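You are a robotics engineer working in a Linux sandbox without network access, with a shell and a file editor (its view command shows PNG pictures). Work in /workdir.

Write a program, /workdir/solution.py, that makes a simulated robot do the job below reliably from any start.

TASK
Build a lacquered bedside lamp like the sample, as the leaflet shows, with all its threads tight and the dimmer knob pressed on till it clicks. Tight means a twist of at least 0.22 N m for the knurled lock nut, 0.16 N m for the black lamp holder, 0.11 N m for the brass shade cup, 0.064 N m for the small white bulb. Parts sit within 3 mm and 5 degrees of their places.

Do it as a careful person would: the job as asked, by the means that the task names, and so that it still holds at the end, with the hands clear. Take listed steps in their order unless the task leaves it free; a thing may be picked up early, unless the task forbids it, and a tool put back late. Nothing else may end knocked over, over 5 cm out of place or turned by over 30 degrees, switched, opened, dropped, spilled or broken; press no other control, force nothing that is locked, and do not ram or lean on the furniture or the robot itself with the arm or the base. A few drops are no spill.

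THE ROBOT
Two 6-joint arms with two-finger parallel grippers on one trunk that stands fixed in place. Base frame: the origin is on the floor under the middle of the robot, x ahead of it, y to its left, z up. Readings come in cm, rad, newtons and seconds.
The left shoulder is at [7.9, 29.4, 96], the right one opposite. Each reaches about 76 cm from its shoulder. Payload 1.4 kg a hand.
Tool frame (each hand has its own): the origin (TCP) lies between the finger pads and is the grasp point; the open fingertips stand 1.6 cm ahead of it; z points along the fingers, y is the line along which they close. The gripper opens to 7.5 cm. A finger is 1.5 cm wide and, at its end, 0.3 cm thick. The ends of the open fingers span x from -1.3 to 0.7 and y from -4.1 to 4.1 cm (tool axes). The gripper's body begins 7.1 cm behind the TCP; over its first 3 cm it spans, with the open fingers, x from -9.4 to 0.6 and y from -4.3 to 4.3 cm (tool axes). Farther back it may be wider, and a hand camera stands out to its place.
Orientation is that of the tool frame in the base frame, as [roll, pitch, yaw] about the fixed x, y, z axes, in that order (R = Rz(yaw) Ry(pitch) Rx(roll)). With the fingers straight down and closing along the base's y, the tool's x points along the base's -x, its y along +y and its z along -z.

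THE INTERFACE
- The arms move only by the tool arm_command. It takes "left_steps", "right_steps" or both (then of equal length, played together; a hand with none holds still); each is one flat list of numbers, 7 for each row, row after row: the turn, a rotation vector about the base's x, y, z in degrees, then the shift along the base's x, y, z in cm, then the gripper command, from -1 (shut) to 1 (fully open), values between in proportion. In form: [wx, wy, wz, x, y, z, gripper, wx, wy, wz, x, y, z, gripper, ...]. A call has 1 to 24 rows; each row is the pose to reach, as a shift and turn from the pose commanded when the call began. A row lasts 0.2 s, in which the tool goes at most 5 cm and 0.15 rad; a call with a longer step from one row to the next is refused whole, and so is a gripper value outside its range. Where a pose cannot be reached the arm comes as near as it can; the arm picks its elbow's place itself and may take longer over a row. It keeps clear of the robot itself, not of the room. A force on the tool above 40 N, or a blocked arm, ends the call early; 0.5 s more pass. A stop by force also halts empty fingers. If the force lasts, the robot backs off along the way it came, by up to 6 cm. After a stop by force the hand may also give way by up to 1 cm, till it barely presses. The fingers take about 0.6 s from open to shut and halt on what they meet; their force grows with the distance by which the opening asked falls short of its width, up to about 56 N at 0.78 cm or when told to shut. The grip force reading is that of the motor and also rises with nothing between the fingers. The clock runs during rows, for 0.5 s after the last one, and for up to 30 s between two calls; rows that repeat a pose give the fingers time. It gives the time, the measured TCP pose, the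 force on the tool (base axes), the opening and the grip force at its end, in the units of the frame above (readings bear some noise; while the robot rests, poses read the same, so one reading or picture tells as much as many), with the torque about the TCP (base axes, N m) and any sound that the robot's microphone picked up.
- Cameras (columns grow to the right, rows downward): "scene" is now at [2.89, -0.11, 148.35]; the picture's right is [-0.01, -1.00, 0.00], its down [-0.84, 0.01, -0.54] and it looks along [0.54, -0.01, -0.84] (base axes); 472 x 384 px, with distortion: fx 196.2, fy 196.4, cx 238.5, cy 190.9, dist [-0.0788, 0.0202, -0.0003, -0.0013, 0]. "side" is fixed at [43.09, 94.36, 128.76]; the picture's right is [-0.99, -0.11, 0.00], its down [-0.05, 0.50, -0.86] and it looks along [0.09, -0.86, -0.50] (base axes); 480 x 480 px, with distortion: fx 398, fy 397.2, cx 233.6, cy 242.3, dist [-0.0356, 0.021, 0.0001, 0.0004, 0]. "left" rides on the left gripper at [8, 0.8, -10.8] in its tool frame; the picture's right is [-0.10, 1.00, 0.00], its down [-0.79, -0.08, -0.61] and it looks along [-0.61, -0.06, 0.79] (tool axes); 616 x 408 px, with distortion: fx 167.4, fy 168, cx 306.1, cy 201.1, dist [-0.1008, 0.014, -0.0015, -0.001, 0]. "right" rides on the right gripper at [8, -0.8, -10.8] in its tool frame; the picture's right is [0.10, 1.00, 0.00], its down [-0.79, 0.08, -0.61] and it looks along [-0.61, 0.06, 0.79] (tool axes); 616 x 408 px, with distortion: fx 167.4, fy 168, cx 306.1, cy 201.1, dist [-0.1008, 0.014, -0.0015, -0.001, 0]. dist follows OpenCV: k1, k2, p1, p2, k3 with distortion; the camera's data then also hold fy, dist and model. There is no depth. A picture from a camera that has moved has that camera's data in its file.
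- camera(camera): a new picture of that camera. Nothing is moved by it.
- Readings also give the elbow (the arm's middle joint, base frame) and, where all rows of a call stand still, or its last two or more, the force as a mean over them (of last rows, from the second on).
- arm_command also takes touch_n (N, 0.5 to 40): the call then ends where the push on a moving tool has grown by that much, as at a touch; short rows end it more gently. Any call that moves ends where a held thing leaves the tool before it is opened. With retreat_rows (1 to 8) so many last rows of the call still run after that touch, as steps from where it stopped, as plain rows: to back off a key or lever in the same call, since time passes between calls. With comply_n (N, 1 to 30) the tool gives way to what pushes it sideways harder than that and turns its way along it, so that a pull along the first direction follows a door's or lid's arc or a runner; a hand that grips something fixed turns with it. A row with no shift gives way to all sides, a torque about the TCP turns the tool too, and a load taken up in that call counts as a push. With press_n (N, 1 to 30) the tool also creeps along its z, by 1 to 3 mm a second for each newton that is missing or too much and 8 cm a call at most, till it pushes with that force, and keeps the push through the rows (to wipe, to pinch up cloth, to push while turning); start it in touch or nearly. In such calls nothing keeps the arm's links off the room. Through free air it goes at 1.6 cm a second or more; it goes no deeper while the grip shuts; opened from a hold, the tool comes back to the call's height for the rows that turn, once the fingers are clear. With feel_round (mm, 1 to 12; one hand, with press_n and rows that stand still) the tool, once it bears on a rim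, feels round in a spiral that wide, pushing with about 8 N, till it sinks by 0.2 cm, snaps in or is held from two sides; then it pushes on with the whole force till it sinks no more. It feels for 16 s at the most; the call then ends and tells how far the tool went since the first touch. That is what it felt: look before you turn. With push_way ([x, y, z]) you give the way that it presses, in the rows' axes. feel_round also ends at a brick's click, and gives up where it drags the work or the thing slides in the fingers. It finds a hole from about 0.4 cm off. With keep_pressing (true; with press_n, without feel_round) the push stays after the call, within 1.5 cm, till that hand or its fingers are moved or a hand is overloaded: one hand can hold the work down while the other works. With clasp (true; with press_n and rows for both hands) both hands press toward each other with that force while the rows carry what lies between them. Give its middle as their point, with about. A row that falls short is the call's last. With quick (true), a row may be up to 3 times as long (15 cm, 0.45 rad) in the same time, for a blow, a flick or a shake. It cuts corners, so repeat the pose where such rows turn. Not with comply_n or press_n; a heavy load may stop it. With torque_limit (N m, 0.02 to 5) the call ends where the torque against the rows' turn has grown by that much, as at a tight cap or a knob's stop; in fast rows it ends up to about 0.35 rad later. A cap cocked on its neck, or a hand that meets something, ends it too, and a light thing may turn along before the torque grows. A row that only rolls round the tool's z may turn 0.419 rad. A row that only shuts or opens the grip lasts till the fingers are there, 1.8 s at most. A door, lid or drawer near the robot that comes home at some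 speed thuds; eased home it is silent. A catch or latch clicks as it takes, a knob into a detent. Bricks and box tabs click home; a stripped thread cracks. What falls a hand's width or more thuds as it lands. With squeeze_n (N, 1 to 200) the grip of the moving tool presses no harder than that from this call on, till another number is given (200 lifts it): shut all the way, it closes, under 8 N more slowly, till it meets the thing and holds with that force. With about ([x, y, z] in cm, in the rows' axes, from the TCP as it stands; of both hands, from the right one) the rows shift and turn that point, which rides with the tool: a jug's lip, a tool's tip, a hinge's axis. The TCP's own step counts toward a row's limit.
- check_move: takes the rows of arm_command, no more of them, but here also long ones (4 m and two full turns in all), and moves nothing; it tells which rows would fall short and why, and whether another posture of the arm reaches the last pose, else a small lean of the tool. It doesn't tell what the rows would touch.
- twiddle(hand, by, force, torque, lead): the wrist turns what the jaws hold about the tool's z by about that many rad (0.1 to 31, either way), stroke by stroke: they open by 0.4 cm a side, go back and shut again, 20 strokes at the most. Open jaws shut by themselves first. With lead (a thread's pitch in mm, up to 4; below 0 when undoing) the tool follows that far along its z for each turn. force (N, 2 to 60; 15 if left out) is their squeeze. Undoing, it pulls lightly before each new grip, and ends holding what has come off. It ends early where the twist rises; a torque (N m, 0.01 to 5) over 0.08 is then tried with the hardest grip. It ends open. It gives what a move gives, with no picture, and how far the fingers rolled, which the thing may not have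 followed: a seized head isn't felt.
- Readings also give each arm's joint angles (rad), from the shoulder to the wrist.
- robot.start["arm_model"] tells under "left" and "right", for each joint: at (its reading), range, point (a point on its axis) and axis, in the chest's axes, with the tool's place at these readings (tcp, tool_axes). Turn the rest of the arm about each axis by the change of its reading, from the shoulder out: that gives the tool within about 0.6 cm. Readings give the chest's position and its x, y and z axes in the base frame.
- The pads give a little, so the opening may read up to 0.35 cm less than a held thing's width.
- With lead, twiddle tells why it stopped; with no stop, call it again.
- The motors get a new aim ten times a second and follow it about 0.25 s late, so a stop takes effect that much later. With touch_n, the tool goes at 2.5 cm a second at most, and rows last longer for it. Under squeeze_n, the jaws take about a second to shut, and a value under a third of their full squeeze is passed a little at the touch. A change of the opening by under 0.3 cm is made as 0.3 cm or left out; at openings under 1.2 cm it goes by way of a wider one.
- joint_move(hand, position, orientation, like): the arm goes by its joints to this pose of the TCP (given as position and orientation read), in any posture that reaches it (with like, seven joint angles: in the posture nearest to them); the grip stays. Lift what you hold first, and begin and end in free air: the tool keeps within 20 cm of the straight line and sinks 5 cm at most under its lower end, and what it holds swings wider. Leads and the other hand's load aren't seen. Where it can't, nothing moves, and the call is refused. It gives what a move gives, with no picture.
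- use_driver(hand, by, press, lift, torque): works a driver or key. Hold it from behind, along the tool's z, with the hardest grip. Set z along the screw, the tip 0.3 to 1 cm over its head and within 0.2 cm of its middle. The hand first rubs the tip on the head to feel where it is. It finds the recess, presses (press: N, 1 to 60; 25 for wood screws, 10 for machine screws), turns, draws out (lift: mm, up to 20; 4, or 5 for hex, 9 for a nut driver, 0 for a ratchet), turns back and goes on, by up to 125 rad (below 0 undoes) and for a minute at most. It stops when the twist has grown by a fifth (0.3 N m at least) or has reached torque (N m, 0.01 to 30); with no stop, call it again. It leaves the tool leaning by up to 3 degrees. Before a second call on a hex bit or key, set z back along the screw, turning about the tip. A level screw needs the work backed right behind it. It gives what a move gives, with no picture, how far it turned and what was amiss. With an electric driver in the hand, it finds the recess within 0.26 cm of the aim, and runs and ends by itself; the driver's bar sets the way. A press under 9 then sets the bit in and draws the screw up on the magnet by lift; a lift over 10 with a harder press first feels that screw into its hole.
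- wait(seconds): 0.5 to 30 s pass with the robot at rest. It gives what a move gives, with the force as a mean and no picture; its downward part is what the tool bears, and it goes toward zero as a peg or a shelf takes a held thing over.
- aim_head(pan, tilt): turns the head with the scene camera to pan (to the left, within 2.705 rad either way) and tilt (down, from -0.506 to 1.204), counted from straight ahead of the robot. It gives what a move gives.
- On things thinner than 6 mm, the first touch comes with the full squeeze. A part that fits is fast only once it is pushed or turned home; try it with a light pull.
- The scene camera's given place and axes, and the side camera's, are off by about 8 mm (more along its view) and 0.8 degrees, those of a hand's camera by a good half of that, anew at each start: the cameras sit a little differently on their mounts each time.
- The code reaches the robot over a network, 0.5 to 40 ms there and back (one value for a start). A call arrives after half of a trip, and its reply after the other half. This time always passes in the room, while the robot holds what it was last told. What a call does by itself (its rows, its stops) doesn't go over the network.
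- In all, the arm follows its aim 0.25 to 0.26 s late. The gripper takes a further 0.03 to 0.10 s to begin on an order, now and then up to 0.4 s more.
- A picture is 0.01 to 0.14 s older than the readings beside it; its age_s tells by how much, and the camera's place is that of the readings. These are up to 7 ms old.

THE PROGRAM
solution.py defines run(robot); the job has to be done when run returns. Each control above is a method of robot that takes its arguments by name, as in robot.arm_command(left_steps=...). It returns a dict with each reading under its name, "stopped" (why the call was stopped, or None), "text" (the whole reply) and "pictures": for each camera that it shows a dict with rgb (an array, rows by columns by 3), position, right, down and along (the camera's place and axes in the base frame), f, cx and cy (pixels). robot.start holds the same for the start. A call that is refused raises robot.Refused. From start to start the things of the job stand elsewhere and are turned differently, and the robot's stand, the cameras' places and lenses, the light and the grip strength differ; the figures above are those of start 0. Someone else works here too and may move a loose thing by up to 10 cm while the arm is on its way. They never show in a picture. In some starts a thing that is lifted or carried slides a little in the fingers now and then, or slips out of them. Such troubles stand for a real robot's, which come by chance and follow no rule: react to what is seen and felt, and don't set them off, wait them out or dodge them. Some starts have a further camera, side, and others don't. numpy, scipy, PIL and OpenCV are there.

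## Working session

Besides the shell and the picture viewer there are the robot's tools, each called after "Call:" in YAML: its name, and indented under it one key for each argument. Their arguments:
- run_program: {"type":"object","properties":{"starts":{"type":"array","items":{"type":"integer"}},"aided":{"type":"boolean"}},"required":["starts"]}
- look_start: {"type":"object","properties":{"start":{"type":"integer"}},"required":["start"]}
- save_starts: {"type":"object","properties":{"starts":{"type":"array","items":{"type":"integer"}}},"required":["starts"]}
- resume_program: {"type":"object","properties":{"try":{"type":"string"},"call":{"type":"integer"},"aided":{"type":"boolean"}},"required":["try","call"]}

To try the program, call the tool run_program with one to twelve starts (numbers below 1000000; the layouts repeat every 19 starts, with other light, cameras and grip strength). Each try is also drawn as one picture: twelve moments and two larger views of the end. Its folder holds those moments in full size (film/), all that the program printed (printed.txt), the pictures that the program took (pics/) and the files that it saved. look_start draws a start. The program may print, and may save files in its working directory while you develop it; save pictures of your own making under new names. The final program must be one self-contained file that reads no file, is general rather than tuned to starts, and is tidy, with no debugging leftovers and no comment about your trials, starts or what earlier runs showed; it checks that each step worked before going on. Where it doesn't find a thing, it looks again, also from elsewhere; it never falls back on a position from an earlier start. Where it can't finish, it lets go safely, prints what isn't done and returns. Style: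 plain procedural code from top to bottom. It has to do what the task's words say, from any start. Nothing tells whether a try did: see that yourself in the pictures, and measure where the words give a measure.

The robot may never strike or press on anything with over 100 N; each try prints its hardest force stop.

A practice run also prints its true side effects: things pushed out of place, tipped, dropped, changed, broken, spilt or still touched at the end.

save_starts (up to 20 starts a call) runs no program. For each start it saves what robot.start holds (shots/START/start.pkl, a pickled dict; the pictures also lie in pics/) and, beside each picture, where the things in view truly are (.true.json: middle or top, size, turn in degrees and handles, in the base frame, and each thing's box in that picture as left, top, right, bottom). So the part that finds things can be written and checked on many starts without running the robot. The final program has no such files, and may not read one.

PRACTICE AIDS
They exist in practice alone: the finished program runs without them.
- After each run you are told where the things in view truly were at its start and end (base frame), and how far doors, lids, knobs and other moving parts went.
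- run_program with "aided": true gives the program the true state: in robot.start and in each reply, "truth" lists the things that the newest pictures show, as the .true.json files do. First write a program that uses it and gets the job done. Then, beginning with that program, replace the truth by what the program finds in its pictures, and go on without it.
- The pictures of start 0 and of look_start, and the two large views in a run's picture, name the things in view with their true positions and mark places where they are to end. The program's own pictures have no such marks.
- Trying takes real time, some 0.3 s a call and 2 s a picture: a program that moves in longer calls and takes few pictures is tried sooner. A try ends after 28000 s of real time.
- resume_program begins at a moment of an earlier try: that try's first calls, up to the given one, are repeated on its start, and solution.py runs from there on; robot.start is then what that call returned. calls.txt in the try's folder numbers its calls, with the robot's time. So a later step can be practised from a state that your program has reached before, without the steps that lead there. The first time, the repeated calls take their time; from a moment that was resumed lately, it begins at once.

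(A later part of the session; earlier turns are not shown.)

Call:
run_program:
  starts: [2,3,6,7,8,12,0,13,15,18]
  aided: true

```text
start 2: the program ran to its end; ended at 1006 s after 611 calls; force stops 0; side effects: ll base is still touched; picture: runs/033_start2/film.png
truly, at the start (base frame, cm): red cone middle [34.8, 1.8, 74.9], turned 88.0 degrees; yellow disc middle [34.5, 37.1, 74.4], turned 24.0 degrees; green bead middle [35.6, 17.1, 74.9], turned 88.0 degrees; brass spacer middle [41.8, 34.4, 74.4], turned -40.0 degrees; black vase middle [45.2, 26.0, 75.6], turned 72.0 degrees; brass spacer middle [61.7, 15.9, 74.4], turned -135.0 degrees; red bead middle [61.1, 9.6, 74.9], turned 167.0 degrees; yellow disc middle [41.7, 45.7, 74.4], turned -113.0 degrees; blue bead middle [53.1, 24.0, 74.9], turned 150.0 degrees; green neck middle [45.0, -45.2, 74.7], turned -171.0 degrees; amber lamp shade middle [53.7, -29.9, 77.9], turned -12.0 degrees; black shade crown middle [35.7, -15.4, 75.0], turned 176.0 degrees; knurled lock nut middle [37.8, -5.1, 74.4], turned -130.0 degrees; black lamp holder middle [48.6, 14.0, 75.7], turned 2.0 degrees; brass shade cup middle [51.1, -17.4, 74.7], turned 172.0 degrees; small white bulb middle [35.9, -24.9, 75.3], turned 99.0 degrees
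truly, at the end (base frame, cm): red cone middle [48.4, -0.2, 77.4], turned 65.0 degrees; yellow disc middle [48.4, -0.2, 78.7], turned -40.0 degrees; green bead middle [48.4, -0.3, 80.1], turned 32.0 degrees; brass spacer middle [48.4, -0.2, 81.4], turned -129.0 degrees; black vase middle [48.4, -0.2, 83.3], turned -21.0 degrees; brass spacer middle [48.5, -0.1, 85.3], turned 136.0 degrees; red bead middle [48.4, -0.2, 86.6], turned 71.0 degrees; yellow disc middle [48.5, -0.1, 88.0], turned 93.0 degrees; blue bead middle [48.5, -0.1, 89.3], turned 10.0 degrees; green neck middle [48.4, -0.2, 90.9], turned 157.0 degrees; amber lamp shade middle [53.7, -29.9, 77.9], turned -12.0 degrees; black shade crown middle [35.7, -15.4, 75.0], turned 176.0 degrees; knurled lock nut middle [48.4, -0.2, 92.1], turned 88.0 degrees; black lamp holder middle [48.6, 14.0, 75.7], turned 2.0 degrees; brass shade cup middle [51.1, -17.4, 74.7], turned 172.0 degrees; small white bulb middle [35.9, -24.9, 75.3], turned 99.0 degrees
missing []
   tight nut 10 2253 57 18 [0.23 0.21 0.24 0.25 0.27 0.28 0.26 0.24 0.27 0.32 0.32 0.27 0.31 0.36 0.34 0.3  0.35 0.33] [([49.9, -0.1, 92.1], 161.0, 0)]
CLASS long 2253 {'nut': [(92.1, 160.0)], 'neck': [(90.9, -147.0)], 'cone': [(77.4, 94.0)], 'heard': ''}
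  HOLD left 75 [-2.2, 3.4, 14.1] [-2.27  6.81 -1.55]
  SLOW 36 72 [0.39 0.3  0.17 0.04 0.3  0.48 0.52 0.51 0.52 0.57 0.53 0.55 0.54 0.59 0.58 0.63 0.64 0.64] {'nut': [(92.1, 110.0)], 'neck': [(90.9, 180.0)], 'cone': [(77.4, 84.0)], 'heard': ''}
  SLOW 36 72 [0.53 0.69 0.85 0.82 0.86 0.77 0.62 0.49 0.44 0.3  0.17 0.17 0.7  0.84 0.88 0.79 0.13 0.19] {'nut': [(92.1, 88.0)], 'neck': [(90.9, 157.0)], 'cone': [(77.4, 65.0)], 'heard': ''}
  width 0.81
the fingers did not shut on the nut
end 1005.5 real 2845

start 3: the program ran to its end; ended at 1281 s after 810 calls; force stops 1, the hardest at 40 N; side effects: ll nut is still touched; picture: runs/033_start3/film.png
truly, at the start (base frame, cm): red cone middle [35.3, -9.8, 74.9], turned 69.0 degrees; yellow disc middle [50.2, 38.7, 74.4], turned 113.0 degrees; green bead middle [43.0, 30.1, 74.9], turned 33.0 degrees; brass spacer middle [39.1, 15.6, 74.4], turned 180.0 degrees; black vase middle [34.4, 3.5, 75.6], turned -111.0 degrees; brass spacer middle [37.4, 10.9, 74.4], turned 76.0 degrees; red bead middle [61.1, 47.6, 74.9], turned 88.0 degrees; yellow disc middle [51.6, 22.3, 74.4], turned -150.0 degrees; blue bead middle [34.7, 39.0, 74.9], turned -107.0 degrees; green neck middle [62.9, -31.3, 74.7], turned 114.0 degrees; amber lamp shade middle [54.8, -29.4, 77.9], turned -79.0 degrees; black shade crown middle [49.3, 12.4, 75.0], turned -82.0 degrees; knurled lock nut middle [29.2, -20.7, 74.4], turned -18.0 degrees; black lamp holder middle [46.3, -33.6, 75.7], turned 156.0 degrees; brass shade cup middle [36.5, -18.5, 74.7], turned 92.0 degrees; small white bulb middle [48.8, -11.7, 75.3], turned -31.0 degrees
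truly, at the end (base frame, cm): red cone middle [49.7, -0.5, 77.4], turned 50.0 degrees; yellow disc middle [49.7, -0.4, 78.7], turned 59.0 degrees; green bead middle [49.7, -0.5, 80.1], turned -11.0 degrees; brass spacer middle [49.7, -0.4, 85.4], turned 117.0 degrees; black vase middle [49.7, -0.4, 83.4], turned -148.0 degrees; brass spacer middle [49.7, -0.5, 81.4], turned 83.0 degrees; red bead middle [49.8, -0.4, 86.6], turned -27.0 degrees; yellow disc middle [49.8, -0.4, 88.0], turned 107.0 degrees; blue bead middle [49.8, -0.5, 89.3], turned 79.0 degrees; green neck middle [49.7, -0.5, 90.9], turned 159.0 degrees; amber lamp shade middle [54.8, -29.4, 77.9], turned -79.0 degrees; black shade crown middle [49.3, 12.4, 75.0], turned -82.0 degrees; knurled lock nut middle [49.7, -0.5, 92.1], turned 67.0 degrees; black lamp holder middle [46.3, -33.6, 75.7], turned 156.0 degrees; brass shade cup middle [36.5, -18.5, 74.7], turned 92.0 degrees; small white bulb middle [48.8, -11.7, 75.3], turned -31.0 degrees
missing []
Trouble with the nut: stopped in row 7 (right hand): the held thing left the tool; the commanded pose is now the measured one
  fallen nut 10 0.69 (array([ 30.36, -22.5 ,  74.  ]), array([0., 0., 1.]))
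  MOVED nut 10 0.44 0.53 [-0.5  -0.34  0.17] [0.04 0.03 1.  ]
  MOVED nut 10 0.31 0.41 [ 0.53  0.37 -0.14] [-0.01 -0.02  1.  ]
   tight nut 10 2238 42 9 [0.23 0.22 0.2  0.36 0.22 0.26 0.25 0.33 0.37 0.32 0.26 0.4  0.39] [([50.1, -0.3, 92.1], 69.0, 180)]
CLASS long 2238 {'nut': [(92.1, 68.0)], 'neck': [(90.9, -159.0)], 'cone': [(77.4, 50.0)], 'heard': ''}
  SLOW -36 -72 [-0.44 -0.36 -0.33 -0.35 -0.31 -0.22 -0.35 -0.39 -0.32 -0.32 -0.31 -0.28] {'nut': [(92.1, 140.0)], 'neck': [(91.0, -130.0)], 'cone': [(77.4, 57.0)], 'heard': ''}
  SLOW -36 -72 [-0.26 -0.15 -0.17 -0.12 -0.11 -0.13 -0.13 -0.17 -0.15 -0.12 -0.21 -0.18] {'nut': [(92.1, -148.0)], 'neck': [(91.0, -121.0)], 'cone': [(77.4, 58.0)], 'heard': ''}
   tight nut 10 2217 51 3 [0.13 0.13 0.11 0.16 0.17 0.19 0.16 0.21 0.19 0.2  0.25 0.25 0.28 0.27 0.35 0.38] [([50.0, -0.5, 92.1], 94.0, 180)]
AGAIN 2217 {'nut': [(92.1, 93.0)], 'neck': [(90.9, -161.0)], 'cone': [(77.4, 56.0)], 'heard': ''}
  SLOW -36 -72 [-0.32 -0.3  -0.18 -0.29 -0.24 -0.29 -0.24 -0.25 -0.17 -0.25 -0.21 -0.18] {'nut': [(92.1, 164.0)], 'neck': [(91.0, -140.0)], 'cone': [(77.4, 58.0)], 'heard': ''}
  SLOW -36 -72 [-0.15 -0.16 -0.12 -0.11 -0.09 -0.11 -0.1  -0.1  -0.12 -0.14 -0.12 -0.13] {'nut': [(92.2, -125.0)], 'neck': [(91.0, -135.0)], 'cone': [(77.4, 58.0)], 'heard': ''}
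   tight nut 10 2253 36 18 [0.18 0.23 0.21 0.25 0.3  0.28 0.31 0.35 0.32 0.35 0.29] [([49.7, -0.5, 92.1], 74.0, 180)]
AGAIN 2253 {'nut': [(92.1, 74.0)], 'neck': [(90.9, 163.0)], 'cone': [(77.4, 51.0)], 'heard': ''}
  HOLD left 75 [-1.4, 2.4, 12.3] [-2.26  6.35 -0.88]
stopped in row 1 (left hand): the force on the tool passed its limit at 40 N (the readings are from after the stop); the commanded pose is now the measured one
end 1281.1 real 3586

start 6: the program ran to its end; ended at 1430 s after 876 calls; force stops 0; side effects: ll base is still touched; picture: runs/033_start6/film.png
truly, at the start (base frame, cm): red cone middle [29.6, 8.8, 74.9], turned -36.0 degrees; yellow disc middle [28.3, 29.1, 74.4], turned -65.0 degrees; green bead middle [50.2, 17.5, 74.9], turned -133.0 degrees; brass spacer middle [29.8, 49.8, 74.4], turned 106.0 degrees; black vase middle [41.8, 18.0, 75.6], turned 150.0 degrees; brass spacer middle [47.8, 29.9, 74.4], turned 29.0 degrees; red bead middle [38.6, 34.4, 74.9], turned 18.0 degrees; yellow disc middle [32.5, 21.4, 74.4], turned 94.0 degrees; blue bead middle [54.6, 33.9, 74.9], turned -41.0 degrees; green neck middle [41.5, -10.7, 74.7], turned -98.0 degrees; amber lamp shade middle [30.9, -14.1, 77.9], turned 2.0 degrees; black shade crown middle [60.8, 3.6, 75.0], turned -81.0 degrees; knurled lock nut middle [61.4, -21.0, 74.4], turned 103.0 degrees; black lamp holder middle [28.4, -1.4, 75.7], turned -32.0 degrees; brass shade cup middle [50.4, -28.6, 74.7], turned 99.0 degrees; small white bulb middle [55.6, -8.1, 75.3], turned -126.0 degrees
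truly, at the end (base frame, cm): red cone middle [43.9, 4.8, 77.4], turned -73.0 degrees; yellow disc middle [43.9, 4.9, 88.0], turned -125.0 degrees; green bead middle [43.9, 4.8, 80.1], turned -156.0 degrees; brass spacer middle [44.0, 4.7, 81.4], turned -15.0 degrees; black vase middle [43.9, 4.8, 83.4], turned 123.0 degrees; brass spacer middle [43.9, 4.7, 85.4], turned -35.0 degrees; red bead middle [43.9, 4.8, 86.7], turned -49.0 degrees; yellow disc middle [43.9, 4.7, 78.7], turned 73.0 degrees; blue bead middle [43.9, 4.8, 89.4], turned -108.0 degrees; green neck middle [43.9, 4.7, 91.0], turned 171.0 degrees; amber lamp shade middle [30.9, -14.1, 77.9], turned 2.0 degrees; black shade crown middle [60.8, 3.6, 75.0], turned -81.0 degrees; knurled lock nut middle [44.0, 4.8, 92.1], turned 130.0 degrees; black lamp holder middle [28.4, -1.4, 75.7], turned -32.0 degrees; brass shade cup middle [50.4, -28.6, 74.7], turned 99.0 degrees; small white bulb middle [55.6, -8.1, 75.3], turned -126.0 degrees
missing []
Trouble with the spacer: stopped in row 10 (left hand): the held thing left the tool; the commanded pose is now the measured one
  fallen spacer 5 0.76 (array([53.58, 12.13, 74.  ]), array([0., 0., 1.]))
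Trouble with the neck: the neck is not where it was
  fallen neck 9 0.8 (array([ 36.02, -16.67,  74.  ]), array([0., 0., 1.]))
   tight nut 10 2160 36 3 [0.05 0.11 0.12 0.08 0.13 0.23 0.26 0.26 0.39 0.43] [([45.0, 5.0, 92.1], 154.0, 0)]
CLASS short 2160 {'nut': [(92.1, 154.0)], 'neck': [(91.0, -171.0)], 'cone': [(77.4, -66.0)], 'heard': 'thud'}
  SLOW -36 -72 [-0.42 -0.32 -0.22 -0.2  -0.18 -0.13 -0.16 -0.16 -0.13 -0.14 -0.15 -0.16] {'nut': [(92.1, -138.0)], 'neck': [(91.0, -162.0)], 'cone': [(77.4, -65.0)], 'heard': 'thud'}
  SLOW -36 -72 [-0.1  -0.14 -0.14 -0.12 -0.07 -0.13 -0.13 -0.14 -0.14 -0.19 -0.14 -0.15] {'nut': [(92.2, -66.0)], 'neck': [(91.0, -162.0)], 'cone': [(77.4, -65.0)], 'heard': 'thud'}
   tight nut 10 2166 6 9 [0.36 0.61] [([44.9, 5.1, 92.1], 150.0, 0)]
AGAIN 2166 {'nut': [(92.1, 150.0)], 'neck': [(91.0, -167.0)], 'cone': [(77.4, -66.0)], 'heard': 'thud'}
  SLOW -36 -72 [-0.45 -0.4  -0.3  -0.2  -0.17 -0.14 -0.14 -0.15 -0.09 -0.13 -0.16 -0.19] {'nut': [(92.1, -139.0)], 'neck': [(91.0, -155.0)], 'cone': [(77.4, -63.0)], 'heard': 'thud'}
  SLOW -36 -72 [-0.13 -0.14 -0.15 -0.12 -0.1  -0.11 -0.12 -0.1  -0.16 -0.15 -0.15 -0.15] {'nut': [(92.2, -67.0)], 'neck': [(91.0, -157.0)], 'cone': [(77.4, -63.0)], 'heard': 'thud'}
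   tight nut 10 2172 6 9 [0.35 0.58] [([44.7, 4.9, 92.1], 150.0, 0)]
AGAIN 2172 {'nut': [(92.1, 150.0)], 'neck': [(91.0, -171.0)], 'cone': [(77.4, -65.0)], 'heard': 'thud'}
  HOLD left 75 [1.2, 2.5, 13.4] [-2.12  6.   -0.74]
  SLOW 36 72 [0.52 0.64 0.73 0.85 0.85 0.78 0.83 0.81 0.67 0.65 0.57 0.52 0.4  0.07 0.39 0.75 0.82 0.82] {'nut': [(92.1, 125.0)], 'neck': [(91.0, 167.0)], 'cone': [(77.4, -73.0)], 'heard': 'thud'}
  SLOW -36 -72 [-0.33 -0.36 -0.48 -0.58 -0.54 -0.47 -0.21 -0.22 -0.29 -0.2  -0.15 -0.12 -0.13 -0.12 -0.22 -0.22 -0.19 -0.04] {'nut': [(92.1, 130.0)], 'neck': [(91.0, 171.0)], 'cone': [(77.4, -73.0)], 'heard': 'thud'}
  width 0.85
the fingers did not shut on the nut
end 1429.6 real 4027

start 7: the program ran to its end; ended at 1184 s after 747 calls; force stops 0; side effects: ll base is still touched; ll nut is still touched; picture: runs/033_start7/film.png
truly, at the start (base frame, cm): red cone middle [38.2, 4.0, 74.9], turned -169.0 degrees; yellow disc middle [31.7, 27.9, 74.4], turned -86.0 degrees; green bead middle [49.9, 37.4, 74.9], turned -111.0 degrees; brass spacer middle [33.2, 43.6, 74.4], turned -129.0 degrees; black vase middle [42.0, 54.7, 75.6], turned -143.0 degrees; brass spacer middle [65.5, 6.6, 74.4], turned -81.0 degrees; red bead middle [37.5, 14.6, 74.9], turned -144.0 degrees; yellow disc middle [59.9, 19.3, 74.4], turned 12.0 degrees; blue bead middle [58.5, 33.7, 74.9], turned -90.0 degrees; green neck middle [43.8, -8.1, 74.7], turned -2.0 degrees; amber lamp shade middle [35.3, -14.6, 77.9], turned -173.0 degrees; black shade crown middle [43.2, 23.1, 75.0], turned -113.0 degrees; knurled lock nut middle [64.6, -15.6, 74.4], turned 13.0 degrees; black lamp holder middle [61.5, -0.4, 75.7], turned 29.0 degrees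; brass shade cup middle [50.8, -16.3, 74.7], turned 155.0 degrees; small white bulb middle [40.1, -20.1, 75.3], turned 80.0 degrees
truly, at the end (base frame, cm): red cone middle [48.5, 6.3, 77.4], turned 156.0 degrees; yellow disc middle [48.5, 6.3, 88.0], turned 140.0 degrees; green bead middle [48.6, 6.2, 80.1], turned 178.0 degrees; brass spacer middle [48.5, 6.3, 81.4], turned 126.0 degrees; black vase middle [48.5, 6.3, 83.4], turned 121.0 degrees; brass spacer middle [48.5, 6.3, 85.4], turned -110.0 degrees; red bead middle [48.5, 6.3, 86.7], turned 179.0 degrees; yellow disc middle [48.6, 6.2, 78.8], turned -33.0 degrees; blue bead middle [48.5, 6.2, 89.4], turned -166.0 degrees; green neck middle [48.5, 6.2, 91.0], turned 170.0 degrees; amber lamp shade middle [35.3, -14.6, 77.9], turned -173.0 degrees; black shade crown middle [43.2, 23.1, 75.0], turned -113.0 degrees; knurled lock nut middle [48.5, 6.2, 92.1], turned 15.0 degrees; black lamp holder middle [61.5, -0.4, 75.7], turned 29.0 degrees; brass shade cup middle [50.8, -16.3, 74.7], turned 155.0 degrees; small white bulb middle [40.1, -20.1, 75.3], turned 80.0 degrees
missing []
Trouble with the spacer: the spacer is not where it was
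  fallen spacer 3 0.73 (array([34.23, 35.76, 74.  ]), array([0., 0., 1.]))
   tight nut 10 2148 24 6 [0.14 0.2  0.22 0.23 0.29 0.38 0.42] [([50.0, 5.0, 92.1], 55.0, 0)]
CLASS short 2148 {'nut': [(92.1, 54.0)], 'neck': [(91.0, -141.0)], 'cone': [(77.4, -179.0)], 'heard': ''}
  SLOW -36 -72 [-0.24 -0.04 -0.42 -0.42 -0.3  -0.17 -0.19 -0.21 -0.2  -0.15 -0.17 -0.19] {'nut': [(92.1, 109.0)], 'neck': [(91.0, -132.0)], 'cone': [(77.4, -178.0)], 'heard': ''}
  SLOW -36 -72 [-0.13 -0.15 -0.12 -0.1  -0.1  -0.1  -0.14 -0.14 -0.14 -0.14 -0.17 -0.15] {'nut': [(92.2, -179.0)], 'neck': [(91.0, -131.0)], 'cone': [(77.4, -178.0)], 'heard': ''}
   tight nut 10 2130 54 3 [ 0.   -0.01  0.02  0.07  0.06  0.11  0.15  0.13  0.15  0.18  0.22  0.21  0.34  0.39] [([50.0, 5.0, 92.1], 58.0, 0)]
AGAIN 2130 {'nut': [(92.1, 58.0)], 'neck': [(91.0, -144.0)], 'cone': [(77.4, -179.0)], 'heard': ''}
  SLOW -36 -72 [-0.39 -0.25 -0.12 -0.37 -0.32 -0.24 -0.19 -0.17 -0.19 -0.19 -0.18 -0.19] {'nut': [(92.1, 110.0)], 'neck': [(91.0, -135.0)], 'cone': [(77.4, -178.0)], 'heard': ''}
  SLOW -36 -72 [-0.15 -0.19 -0.12 -0.1  -0.12 -0.14 -0.14 -0.17 -0.16 -0.19 -0.16 -0.17] {'nut': [(92.2, -178.0)], 'neck': [(91.0, -134.0)], 'cone': [(77.4, -178.0)], 'heard': ''}
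   tight nut 10 2115 57 9 [-0.    0.08  0.04  0.08  0.03  0.1   0.06  0.11  0.09  0.16  0.16  0.22  0.2   0.3   0.3   0.37  0.56] [([50.0, 5.0, 92.1], 56.0, 0)]
AGAIN 2115 {'nut': [(92.1, 56.0)], 'neck': [(91.0, -150.0)], 'cone': [(77.4, -179.0)], 'heard': ''}
  HOLD left 75 [0.1, 1.0, 10.1] [-2.7   6.76 -1.58]
  SLOW 36 68 [0.39 0.39 0.24 0.14 0.23 0.58 0.67 0.63 0.48 0.75 0.79 0.87 0.77 0.76 0.84 0.91 0.96] {'nut': [(92.1, 15.0)], 'neck': [(91.0, 170.0)], 'cone': [(77.4, 156.0)], 'heard': ''}
  width 0.85
the fingers did not shut on the nut
end 1184.3 real 3483

start 8: the program ran to its end; ended at 1069 s after 651 calls; force stops 0; side effects: ll base is still touched; picture: runs/033_start8/film.png
truly, at the start (base frame, cm): red cone middle [56.8, 44.1, 74.9], turned 167.0 degrees; yellow disc middle [33.2, 11.8, 74.4], turned -131.0 degrees; green bead middle [47.7, -9.1, 74.9], turned -179.0 degrees; brass spacer middle [33.0, 33.0, 74.4], turned 149.0 degrees; black vase middle [40.5, 30.8, 75.6], turned 148.0 degrees; brass spacer middle [36.1, 42.0, 74.4], turned 100.0 degrees; red bead middle [59.4, 29.5, 74.9], turned 71.0 degrees; yellow disc middle [41.9, 20.6, 74.4], turned -123.0 degrees; blue bead middle [45.9, 49.5, 74.9], turned 102.0 degrees; green neck middle [31.7, -3.7, 74.7], turned -60.0 degrees; amber lamp shade middle [54.7, -27.7, 77.9], turned -143.0 degrees; black shade crown middle [58.4, 13.3, 75.0], turned 10.0 degrees; knurled lock nut middle [36.4, -39.9, 74.4], turned -102.0 degrees; black lamp holder middle [43.2, -29.6, 75.7], turned -109.0 degrees; brass shade cup middle [31.0, -11.8, 74.7], turned -84.0 degrees; small white bulb middle [29.7, -21.1, 75.3], turned -83.0 degrees
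truly, at the end (base frame, cm): red cone middle [43.7, 5.2, 77.4], turned 91.0 degrees; yellow disc middle [43.7, 5.2, 78.7], turned -136.0 degrees; green bead middle [43.8, 5.3, 80.1], turned 152.0 degrees; brass spacer middle [43.7, 5.2, 81.4], turned 17.0 degrees; black vase middle [43.7, 5.2, 83.3], turned 40.0 degrees; brass spacer middle [43.8, 5.2, 85.3], turned -8.0 degrees; red bead middle [43.8, 5.2, 86.6], turned -49.0 degrees; yellow disc middle [43.8, 5.2, 88.0], turned 122.0 degrees; blue bead middle [43.8, 5.2, 89.3], turned -57.0 degrees; green neck middle [43.7, 5.2, 90.9], turned -90.0 degrees; amber lamp shade middle [54.7, -27.7, 77.9], turned -143.0 degrees; black shade crown middle [58.4, 13.3, 75.0], turned 10.0 degrees; knurled lock nut middle [43.8, 5.2, 92.1], turned -131.0 degrees; black lamp holder middle [43.2, -29.6, 75.7], turned -109.0 degrees; brass shade cup middle [31.0, -11.8, 74.7], turned -84.0 degrees; small white bulb middle [29.7, -21.1, 75.3], turned -83.0 degrees
missing []
   tight nut 10 2226 30 6 [0.24 0.2  0.24 0.21 0.22 0.26 0.34 0.38 0.39] [([45.0, 4.9, 92.1], -56.0, 0)]
CLASS long 2226 {'nut': [(92.1, -56.0)], 'neck': [(90.9, -23.0)], 'cone': [(77.4, 114.0)], 'heard': ''}
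  HOLD left 75 [-0.7, 1.7, 11.0] [-3.5   7.34 -2.69]
  SLOW 36 72 [0.4  0.37 0.46 0.43 0.44 0.49 0.58 0.5  0.37 0.51 0.49 0.46 0.48 0.37 0.29 0.14 0.36 0.48] {'nut': [(92.1, -99.0)], 'neck': [(90.9, -60.0)], 'cone': [(77.4, 104.0)], 'heard': ''}
  SLOW 36 48 [0.45 0.46 0.45 0.5  0.48 0.42 0.61 0.6  0.72 0.73 0.86 0.9 ] {'nut': [(92.1, -136.0)], 'neck': [(90.9, -95.0)], 'cone': [(77.4, 90.0)], 'heard': ''}
stopped in row 4 (right hand): the held thing left the tool; the commanded pose is now the measured one
end 1069.3 real 2949

start 12: the program ran to its end; ended at 1339 s after 886 calls; force stops 0; side effects: ll base is still touched; picture: runs/033_start12/film.png
truly, at the start (base frame, cm): red cone middle [50.6, 35.2, 74.9], turned 171.0 degrees; yellow disc middle [43.1, 16.0, 74.4], turned -82.0 degrees; green bead middle [29.9, 40.7, 74.9], turned -47.0 degrees; brass spacer middle [44.1, 39.5, 74.4], turned 152.0 degrees; black vase middle [38.4, 30.0, 75.6], turned -60.0 degrees; brass spacer middle [63.5, 0.9, 74.4], turned 146.0 degrees; red bead middle [55.8, 22.2, 74.9], turned -21.0 degrees; yellow disc middle [35.9, 7.7, 74.4], turned -156.0 degrees; blue bead middle [30.3, 17.3, 74.9], turned 50.0 degrees; green neck middle [63.3, -29.7, 74.7], turned -30.0 degrees; amber lamp shade middle [54.5, -33.3, 77.9], turned -19.0 degrees; black shade crown middle [62.2, -7.6, 75.0], turned -96.0 degrees; knurled lock nut middle [44.3, -45.1, 74.4], turned 8.0 degrees; black lamp holder middle [53.9, 12.6, 75.7], turned -69.0 degrees; brass shade cup middle [28.6, -27.1, 74.7], turned -57.0 degrees; small white bulb middle [50.1, -16.3, 75.3], turned -24.0 degrees
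truly, at the end (base frame, cm): red cone middle [48.1, 0.5, 77.4], turned 105.0 degrees; yellow disc middle [48.1, 0.4, 78.8], turned -145.0 degrees; green bead middle [48.1, 0.5, 80.1], turned 150.0 degrees; brass spacer middle [48.1, 0.5, 85.4], turned -4.0 degrees; black vase middle [48.1, 0.5, 83.4], turned -172.0 degrees; brass spacer middle [48.1, 0.5, 81.4], turned 80.0 degrees; red bead middle [48.1, 0.5, 86.7], turned -167.0 degrees; yellow disc middle [48.0, 0.4, 88.0], turned 92.0 degrees; blue bead middle [48.1, 0.4, 89.3], turned -53.0 degrees; green neck middle [48.0, 0.5, 90.9], turned 69.0 degrees; amber lamp shade middle [54.5, -33.3, 77.9], turned -19.0 degrees; black shade crown middle [62.2, -7.6, 75.0], turned -96.0 degrees; knurled lock nut middle [48.0, 0.5, 92.1], turned -82.0 degrees; black lamp holder middle [53.9, 12.6, 75.7], turned -69.0 degrees; brass shade cup middle [28.6, -27.1, 74.7], turned -57.0 degrees; small white bulb middle [50.1, -16.3, 75.3], turned -24.0 degrees
missing []
   tight nut 10 2223 27 12 [0.27 0.27 0.2  0.3  0.31 0.33 0.38 0.34] [([50.0, 0.0, 92.1], 12.0, 0)]
CLASS long 2223 {'nut': [(92.1, 11.0)], 'neck': [(90.9, -168.0)], 'cone': [(77.4, 141.0)], 'heard': ''}
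  SLOW -36 -72 [-0.22 -0.18 -0.33 -0.4  -0.3  -0.31 -0.32 -0.31 -0.28 -0.27 -0.26 -0.26] {'nut': [(92.1, 69.0)], 'neck': [(91.0, -148.0)], 'cone': [(77.4, 142.0)], 'heard': ''}
  SLOW -36 -72 [-0.2  -0.14 -0.15 -0.16 -0.12 -0.13 -0.13 -0.15 -0.13 -0.16 -0.21 -0.18] {'nut': [(92.1, 141.0)], 'neck': [(91.0, -139.0)], 'cone': [(77.4, 142.0)], 'heard': ''}
   tight nut 10 2235 12 18 [0.31 0.33 0.41 0.39] [([49.9, -0.1, 92.1], -9.0, 0)]
AGAIN 2235 {'nut': [(92.1, -9.0)], 'neck': [(90.9, 164.0)], 'cone': [(77.4, 138.0)], 'heard': ''}
  SLOW -36 -72 [-0.35 -0.46 -0.41 -0.44 -0.36 -0.34 -0.34 -0.36 -0.34 -0.35 -0.33 -0.3 ] {'nut': [(92.1, 61.0)], 'neck': [(91.0, -165.0)], 'cone': [(77.4, 144.0)], 'heard': ''}
  SLOW -36 -72 [-0.21 -0.17 -0.24 -0.16 -0.17 -0.23 -0.18 -0.15 -0.18 -0.15 -0.19 -0.16] {'nut': [(92.1, 133.0)], 'neck': [(91.0, -153.0)], 'cone': [(77.4, 145.0)], 'heard': ''}
   tight nut 10 2244 9 18 [0.25 0.33 0.31] [([49.8, -0.4, 92.1], -5.0, 0)]
AGAIN 2244 {'nut': [(92.1, -5.0)], 'neck': [(90.9, 141.0)], 'cone': [(77.4, 139.0)], 'heard': ''}
  HOLD left 75 [0.4, 1.7, 9.2] [-2.79  7.04 -1.77]
  SLOW 36 72 [0.3  0.39 0.44 0.43 0.42 0.43 0.38 0.43 0.5  0.61 0.64 0.56 0.62 0.58 0.55 0.63 0.74 0.74] {'nut': [(92.1, -69.0)], 'neck': [(90.9, 82.0)], 'cone': [(77.4, 115.0)], 'heard': ''}
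  SLOW 36 20 [0.43 0.54 0.79 0.89 1.02] {'nut': [(92.1, -83.0)], 'neck': [(90.9, 69.0)], 'cone': [(77.4, 105.0)], 'heard': ''}
  width 0.79
the fingers did not shut on the nut
end 1339.3 real 4064

start 0: the program ran to its end; ended at 1201 s after 751 calls; force stops 0; side effects: none; picture: runs/033_start0/film.png
truly, at the start (base frame, cm): red cone middle [37.6, 9.6, 74.9], turned 43.0 degrees; yellow disc middle [44.5, 44.5, 74.4], turned -46.0 degrees; green bead middle [68.5, 36.2, 74.9], turned -47.0 degrees; brass spacer middle [56.9, 34.2, 74.4], turned 66.0 degrees; black vase middle [54.0, 25.7, 75.6], turned -28.0 degrees; brass spacer middle [52.7, 41.0, 74.4], turned 56.0 degrees; red bead middle [44.0, 21.2, 74.9], turned -10.0 degrees; yellow disc middle [40.2, 31.5, 74.4], turned -21.0 degrees; blue bead middle [66.5, 44.6, 74.9], turned -105.0 degrees; green neck middle [68.5, 10.5, 74.7], turned 16.0 degrees; amber lamp shade middle [55.9, -27.6, 77.9], turned -107.0 degrees; black shade crown middle [59.2, -13.8, 75.0], turned 63.0 degrees; knurled lock nut middle [43.4, -3.7, 74.4], turned 81.0 degrees; black lamp holder middle [52.7, -37.5, 75.7], turned 28.0 degrees; brass shade cup middle [67.4, -3.2, 74.7], turned -7.0 degrees; small white bulb middle [44.3, -37.1, 75.3], turned -118.0 degrees
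truly, at the end (base frame, cm): red cone middle [53.2, 4.2, 77.4], turned 27.0 degrees; yellow disc middle [53.3, 4.2, 88.0], turned -118.0 degrees; green bead middle [53.2, 4.3, 80.1], turned -83.0 degrees; brass spacer middle [53.3, 4.3, 85.4], turned 25.0 degrees; black vase middle [53.2, 4.3, 83.4], turned -53.0 degrees; brass spacer middle [53.2, 4.3, 81.4], turned 10.0 degrees; red bead middle [53.2, 4.2, 86.7], turned -39.0 degrees; yellow disc middle [53.2, 4.2, 78.7], turned -54.0 degrees; blue bead middle [53.3, 4.3, 89.4], turned -168.0 degrees; green neck middle [53.2, 4.3, 91.0], turned 59.0 degrees; amber lamp shade middle [55.9, -27.6, 77.9], turned -107.0 degrees; black shade crown middle [59.2, -13.8, 75.0], turned 63.0 degrees; knurled lock nut middle [53.2, 4.2, 92.1], turned 110.0 degrees; black lamp holder middle [52.7, -37.5, 75.7], turned 28.0 degrees; brass shade cup middle [67.4, -3.2, 74.7], turned -7.0 degrees; small white bulb middle [44.3, -37.1, 75.3], turned -118.0 degrees
missing []
Trouble with the vase: the vase is not where it was
  fallen vase 4 0.66 (array([54.14, 18.68, 74.  ]), array([0., 0., 1.]))
   tight nut 10 2172 48 6 [0.02 0.02 0.03 0.03 0.16 0.23 0.19 0.23 0.29 0.39 0.43] [([54.5, 4.6, 92.1], 107.0, 0)]
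CLASS short 2172 {'nut': [(92.1, 107.0)], 'neck': [(91.0, 72.0)], 'cone': [(77.4, 25.0)], 'heard': ''}
  SLOW -36 -72 [-0.47 -0.4  -0.26 -0.18 -0.18 -0.16 -0.18 -0.19 -0.22 -0.21 -0.2  -0.2 ] {'nut': [(92.1, 177.0)], 'neck': [(91.0, 85.0)], 'cone': [(77.4, 29.0)], 'heard': ''}
  SLOW -36 -72 [-0.13 -0.13 -0.13 -0.11 -0.17 -0.11 -0.13 -0.15 -0.18 -0.19 -0.17 -0.17] {'nut': [(92.2, -111.0)], 'neck': [(91.0, 85.0)], 'cone': [(77.4, 29.0)], 'heard': ''}
   tight nut 10 2187 15 3 [0.33 0.23 0.4  0.58] [([53.9, 4.5, 92.1], 104.0, 0)]
AGAIN 2187 {'nut': [(92.1, 104.0)], 'neck': [(91.0, 63.0)], 'cone': [(77.4, 24.0)], 'heard': ''}
  SLOW -36 -72 [-0.46 -0.4  -0.33 -0.21 -0.23 -0.16 -0.19 -0.22 -0.21 -0.16 -0.23 -0.21] {'nut': [(92.1, 175.0)], 'neck': [(91.0, 79.0)], 'cone': [(77.4, 31.0)], 'heard': ''}
  SLOW -36 -72 [-0.14 -0.12 -0.13 -0.09 -0.12 -0.09 -0.12 -0.13 -0.17 -0.16 -0.19 -0.17] {'nut': [(92.2, -113.0)], 'neck': [(91.0, 79.0)], 'cone': [(77.4, 31.0)], 'heard': ''}
   tight nut 10 2196 9 3 [0.41 0.39] [([53.2, 4.2, 92.1], 110.0, 0)]
AGAIN 2196 {'nut': [(92.1, 110.0)], 'neck': [(91.0, 59.0)], 'cone': [(77.4, 27.0)], 'heard': ''}
the right arm finds no clear way
end 1201.0 real 3240

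start 13: the program ran to its end; ended at 1139 s after 712 calls; force stops 0; side effects: ll base is still touched; ll nut is still touched; picture: runs/033_start13/film.png
truly, at the start (base frame, cm): red cone middle [58.0, 29.4, 74.9], turned 53.0 degrees; yellow disc middle [49.3, 41.5, 74.4], turned 121.0 degrees; green bead middle [60.8, 13.6, 74.9], turned 50.0 degrees; brass spacer middle [45.4, 28.7, 74.4], turned 113.0 degrees; black vase middle [43.5, 7.6, 75.6], turned 83.0 degrees; brass spacer middle [60.7, 21.0, 74.4], turned 109.0 degrees; red bead middle [50.9, 19.8, 74.9], turned -4.0 degrees; yellow disc middle [38.8, 38.9, 74.4], turned 55.0 degrees; blue bead middle [40.8, 19.7, 74.9], turned 19.0 degrees; green neck middle [58.1, -36.0, 74.7], turned -79.0 degrees; amber lamp shade middle [60.9, -13.5, 77.9], turned -129.0 degrees; black shade crown middle [35.8, -10.2, 75.0], turned -132.0 degrees; knurled lock nut middle [44.9, -40.9, 74.4], turned -75.0 degrees; black lamp holder middle [67.1, -22.3, 75.7], turned -78.0 degrees; brass shade cup middle [46.1, -20.6, 74.7], turned 174.0 degrees; small white bulb middle [37.4, -22.6, 75.3], turned -74.0 degrees
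truly, at the end (base frame, cm): red cone middle [55.1, -0.4, 77.4], turned 16.0 degrees; yellow disc middle [55.1, -0.3, 78.7], turned 66.0 degrees; green bead middle [55.0, -0.4, 80.1], turned 26.0 degrees; brass spacer middle [55.0, -0.4, 85.4], turned 35.0 degrees; black vase middle [55.0, -0.4, 83.4], turned 37.0 degrees; brass spacer middle [55.0, -0.4, 81.4], turned 32.0 degrees; red bead middle [55.0, -0.4, 86.7], turned -82.0 degrees; yellow disc middle [55.1, -0.4, 88.0], turned -58.0 degrees; blue bead middle [55.1, -0.4, 89.3], turned -65.0 degrees; green neck middle [54.9, -0.4, 90.9], turned -73.0 degrees; amber lamp shade middle [60.9, -13.5, 77.9], turned -129.0 degrees; black shade crown middle [35.8, -10.2, 75.0], turned -132.0 degrees; knurled lock nut middle [55.0, -0.3, 92.1], turned -50.0 degrees; black lamp holder middle [67.1, -22.3, 75.7], turned -78.0 degrees; brass shade cup middle [46.1, -20.6, 74.7], turned 174.0 degrees; small white bulb middle [37.4, -22.6, 75.3], turned -74.0 degrees
missing []
Trouble with the spacer: stopped in row 7 (left hand): the held thing left the tool; the commanded pose is now the measured one
  fallen spacer 3 0.68 (array([59.78, 23.13, 74.  ]), array([0., 0., 1.]))
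   tight nut 10 2217 21 3 [0.24 0.21 0.23 0.24 0.37 0.37] [([55.0, -0.2, 92.1], -24.0, 0)]
CLASS long 2217 {'nut': [(92.1, -24.0)], 'neck': [(90.9, -35.0)], 'cone': [(77.4, 20.0)], 'heard': ''}
  SLOW -36 -72 [-0.29 -0.31 -0.27 -0.28 -0.3  -0.23 -0.21 -0.26 -0.27 -0.25 -0.22 -0.24] {'nut': [(92.1, 45.0)], 'neck': [(91.0, -16.0)], 'cone': [(77.4, 20.0)], 'heard': ''}
  SLOW -36 -72 [-0.14 -0.17 -0.15 -0.12 -0.13 -0.15 -0.18 -0.2  -0.19 -0.18 -0.22 -0.23] {'nut': [(92.2, 116.0)], 'neck': [(91.0, -13.0)], 'cone': [(77.4, 20.0)], 'heard': ''}
stopped in row 4 (right hand): the held thing left the tool; the commanded pose is now the measured one
end 1138.8 real 3015

start 15: the program ran to its end; ended at 1086 s after 698 calls; force stops 0; side effects: none; picture: runs/033_start15/film.png
truly, at the start (base frame, cm): red cone middle [52.8, 31.4, 74.9], turned -42.0 degrees; yellow disc middle [49.7, 46.8, 74.4], turned 98.0 degrees; green bead middle [64.3, 23.1, 74.9], turned 163.0 degrees; brass spacer middle [43.7, 5.0, 74.4], turned -73.0 degrees; black vase middle [40.8, 25.3, 75.6], turned 140.0 degrees; brass spacer middle [64.9, 32.6, 74.4], turned -33.0 degrees; red bead middle [42.0, 35.3, 74.9], turned 154.0 degrees; yellow disc middle [39.3, 57.3, 74.4], turned 102.0 degrees; blue bead middle [57.1, 41.2, 74.9], turned -135.0 degrees; green neck middle [36.3, 17.9, 74.7], turned -85.0 degrees; amber lamp shade middle [69.9, 11.2, 77.9], turned -61.0 degrees; black shade crown middle [53.2, 21.5, 75.0], turned 180.0 degrees; knurled lock nut middle [55.3, -16.7, 74.4], turned -59.0 degrees; black lamp holder middle [44.4, 14.3, 75.7], turned -19.0 degrees; brass shade cup middle [38.9, -34.3, 74.7], turned -32.0 degrees; small white bulb middle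 [47.5, -0.6, 75.3], turned 119.0 degrees
truly, at the end (base frame, cm): red cone middle [54.5, 9.8, 77.4], turned -61.0 degrees; yellow disc middle [54.5, 9.9, 88.0], turned 27.0 degrees; green bead middle [54.6, 9.8, 80.1], turned 146.0 degrees; brass spacer middle [54.5, 9.8, 85.4], turned -71.0 degrees; black vase middle [54.5, 9.8, 83.4], turned 112.0 degrees; brass spacer middle [54.5, 9.8, 81.4], turned -66.0 degrees; red bead middle [54.5, 9.8, 86.7], turned 106.0 degrees; yellow disc middle [54.5, 9.8, 78.7], turned 35.0 degrees; blue bead middle [54.5, 9.8, 89.4], turned 168.0 degrees; green neck middle [54.5, 9.8, 91.0], turned -149.0 degrees; amber lamp shade middle [69.9, 11.2, 77.9], turned -61.0 degrees; black shade crown middle [53.2, 21.5, 75.0], turned 180.0 degrees; knurled lock nut middle [54.5, 9.8, 92.1], turned -29.0 degrees; black lamp holder middle [44.4, 14.3, 75.7], turned -19.0 degrees; brass shade cup middle [38.9, -34.3, 74.7], turned -32.0 degrees; small white bulb middle [47.5, -0.6, 75.3], turned 119.0 degrees
missing []
   tight nut 10 2160 36 6 [0.11 0.12 0.13 0.13 0.13 0.17 0.23 0.27 0.33 0.36 0.42] [([55.0, 10.0, 92.1], -20.0, 0)]
CLASS short 2160 {'nut': [(92.1, -20.0)], 'neck': [(91.0, -132.0)], 'cone': [(77.4, -55.0)], 'heard': 'thud'}
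  SLOW -36 -72 [-0.38 -0.42 -0.26 -0.21 -0.22 -0.11 -0.14 -0.16 -0.18 -0.15 -0.14 -0.17] {'nut': [(92.1, 49.0)], 'neck': [(91.0, -123.0)], 'cone': [(77.4, -55.0)], 'heard': 'thud'}
  SLOW -36 -72 [-0.15 -0.17 -0.15 -0.13 -0.13 -0.12 -0.13 -0.15 -0.17 -0.19 -0.17 -0.21] {'nut': [(92.2, 121.0)], 'neck': [(91.0, -125.0)], 'cone': [(77.4, -55.0)], 'heard': 'thud'}
   tight nut 10 2169 9 12 [0.34 0.45 0.45] [([54.7, 9.9, 92.1], -28.0, 0)]
AGAIN 2169 {'nut': [(92.1, -28.0)], 'neck': [(91.0, -140.0)], 'cone': [(77.4, -59.0)], 'heard': 'thud'}
  SLOW -36 -72 [-0.48 -0.39 -0.31 -0.22 -0.2  -0.15 -0.16 -0.2  -0.22 -0.18 -0.19 -0.2 ] {'nut': [(92.1, 43.0)], 'neck': [(91.0, -130.0)], 'cone': [(77.4, -59.0)], 'heard': 'thud'}
  SLOW -36 -72 [-0.13 -0.14 -0.16 -0.16 -0.14 -0.12 -0.13 -0.13 -0.13 -0.18 -0.18 -0.19] {'nut': [(92.2, 116.0)], 'neck': [(91.0, -134.0)], 'cone': [(77.4, -58.0)], 'heard': 'thud'}
   tight nut 10 2178 9 3 [0.47 0.48] [([54.5, 9.8, 92.1], -29.0, 0)]
AGAIN 2178 {'nut': [(92.1, -29.0)], 'neck': [(91.0, -148.0)], 'cone': [(77.4, -61.0)], 'heard': 'thud'}
the right arm finds no clear way
end 1085.8 real 3467

start 18: the program ran to its end; ended at 1117 s after 719 calls; force stops 0; side effects: ll nut is still touched; picture: runs/033_start18/film.png
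truly, at the start (base frame, cm): red cone middle [63.3, 24.9, 74.9], turned 87.0 degrees; yellow disc middle [35.0, 39.5, 74.4], turned -177.0 degrees; green bead middle [36.3, 30.4, 74.9], turned 78.0 degrees; brass spacer middle [41.4, 38.5, 74.4], turned -169.0 degrees; black vase middle [32.8, 49.4, 75.6], turned 10.0 degrees; brass spacer middle [54.9, 29.0, 74.4], turned 67.0 degrees; red bead middle [39.1, 17.8, 74.9], turned -98.0 degrees; yellow disc middle [64.2, 12.6, 74.4], turned -87.0 degrees; blue bead middle [47.3, 19.5, 74.9], turned 69.0 degrees; green neck middle [35.0, 10.7, 74.7], turned 80.0 degrees; amber lamp shade middle [45.1, -18.3, 77.9], turned 173.0 degrees; black shade crown middle [33.4, -10.1, 75.0], turned 68.0 degrees; knurled lock nut middle [38.8, 2.7, 74.4], turned -89.0 degrees; black lamp holder middle [54.4, -6.5, 75.7], turned 34.0 degrees; brass shade cup middle [45.9, -8.7, 74.7], turned -138.0 degrees; small white bulb middle [56.1, -29.8, 75.3], turned -65.0 degrees
truly, at the end (base frame, cm): red cone middle [51.4, 6.8, 77.7], turned 26.0 degrees; yellow disc middle [51.9, 6.6, 88.4], turned 35.0 degrees; green bead middle [51.5, 6.6, 80.4], turned -30.0 degrees; brass spacer middle [51.6, 6.6, 81.7], turned 114.0 degrees; black vase middle [51.6, 6.6, 83.7], turned -112.0 degrees; brass spacer middle [51.7, 6.7, 85.7], turned -6.0 degrees; red bead middle [51.8, 6.6, 87.0], turned -161.0 degrees; yellow disc middle [51.4, 6.7, 79.1], turned -140.0 degrees; blue bead middle [51.9, 6.5, 89.7], turned -18.0 degrees; green neck middle [51.9, 6.5, 91.3], turned -46.0 degrees; amber lamp shade middle [45.1, -18.3, 77.9], turned 173.0 degrees; black shade crown middle [33.4, -10.1, 75.0], turned 68.0 degrees; knurled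 lock nut middle [52.1, 6.4, 92.4], turned -116.0 degrees; black lamp holder middle [54.4, -6.5, 75.7], turned 34.0 degrees; brass shade cup middle [45.9, -8.7, 74.7], turned -138.0 degrees; small white bulb middle [56.1, -29.8, 75.3], turned -65.0 degrees
missing []
   tight nut 10 2151 27 6 [0.16 0.09 0.16 0.2  0.23 0.29 0.34 0.43] [([50.0, 5.0, 92.1], -53.0, 0)]
CLASS short 2151 {'nut': [(92.1, -54.0)], 'neck': [(91.0, 11.0)], 'cone': [(77.4, 64.0)], 'heard': ''}
  SLOW -36 -72 [-0.2  -0.27 -0.35 -0.29 -0.22 -0.17 -0.18 -0.13 -0.18 -0.17 -0.2  -0.18] {'nut': [(92.1, 6.0)], 'neck': [(91.0, 20.0)], 'cone': [(77.4, 64.0)], 'heard': ''}
  SLOW -36 -72 [-0.13 -0.12 -0.13 -0.13 -0.08 -0.07 -0.16 -0.14 -0.18 -0.14 -0.18 -0.14] {'nut': [(92.2, 77.0)], 'neck': [(91.0, 20.0)], 'cone': [(77.4, 64.0)], 'heard': ''}
   tight nut 10 2142 63 6 [0.05 0.05 0.07 0.09 0.05 0.08 0.11 0.09 0.07 0.07 0.06 0.15 0.14 0.16 0.21 0.26 0.33 0.34 0.45] [([50.0, 5.0, 92.1], -54.0, 0)]
AGAIN 2142 {'nut': [(92.1, -54.0)], 'neck': [(91.0, 11.0)], 'cone': [(77.4, 64.0)], 'heard': ''}
  SLOW -36 -72 [-0.18 -0.28 -0.41 -0.31 -0.26 -0.15 -0.17 -0.17 -0.17 -0.16 -0.22 -0.16] {'nut': [(92.1, 4.0)], 'neck': [(91.0, 20.0)], 'cone': [(77.4, 64.0)], 'heard': ''}
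  SLOW -36 -72 [-0.15 -0.12 -0.11 -0.17 -0.1  -0.14 -0.14 -0.16 -0.1  -0.18 -0.19 -0.19] {'nut': [(92.2, 77.0)], 'neck': [(91.0, 20.0)], 'cone': [(77.4, 64.0)], 'heard': ''}
   tight nut 10 2133 63 3 [0.07 0.   0.07 0.04 0.07 0.04 0.08 0.11 0.1  0.06 0.07 0.12 0.12 0.14 0.15 0.19 0.2  0.26 0.35 0.45] [([50.0, 5.0, 92.1], -54.0, 0)]
AGAIN 2133 {'nut': [(92.1, -54.0)], 'neck': [(91.0, 12.0)], 'cone': [(77.4, 64.0)], 'heard': ''}
  HOLD right 60 [-1.2, -1.7, 11.6] [-5.41 -6.82 -2.62]
  SLOW 36 72 [0.46 0.68 0.55 0.59 0.65 0.52 0.57 0.57 0.7  0.7  0.66 0.55 0.41 0.25 0.51 0.78 0.73 0.76] {'nut': [(92.1, -96.0)], 'neck': [(91.0, -27.0)], 'cone': [(77.4, 38.0)], 'heard': ''}
stopped in row 4 (left hand): the held thing left the tool; the commanded pose is now the measured one
end 1117.1 real 3611
```

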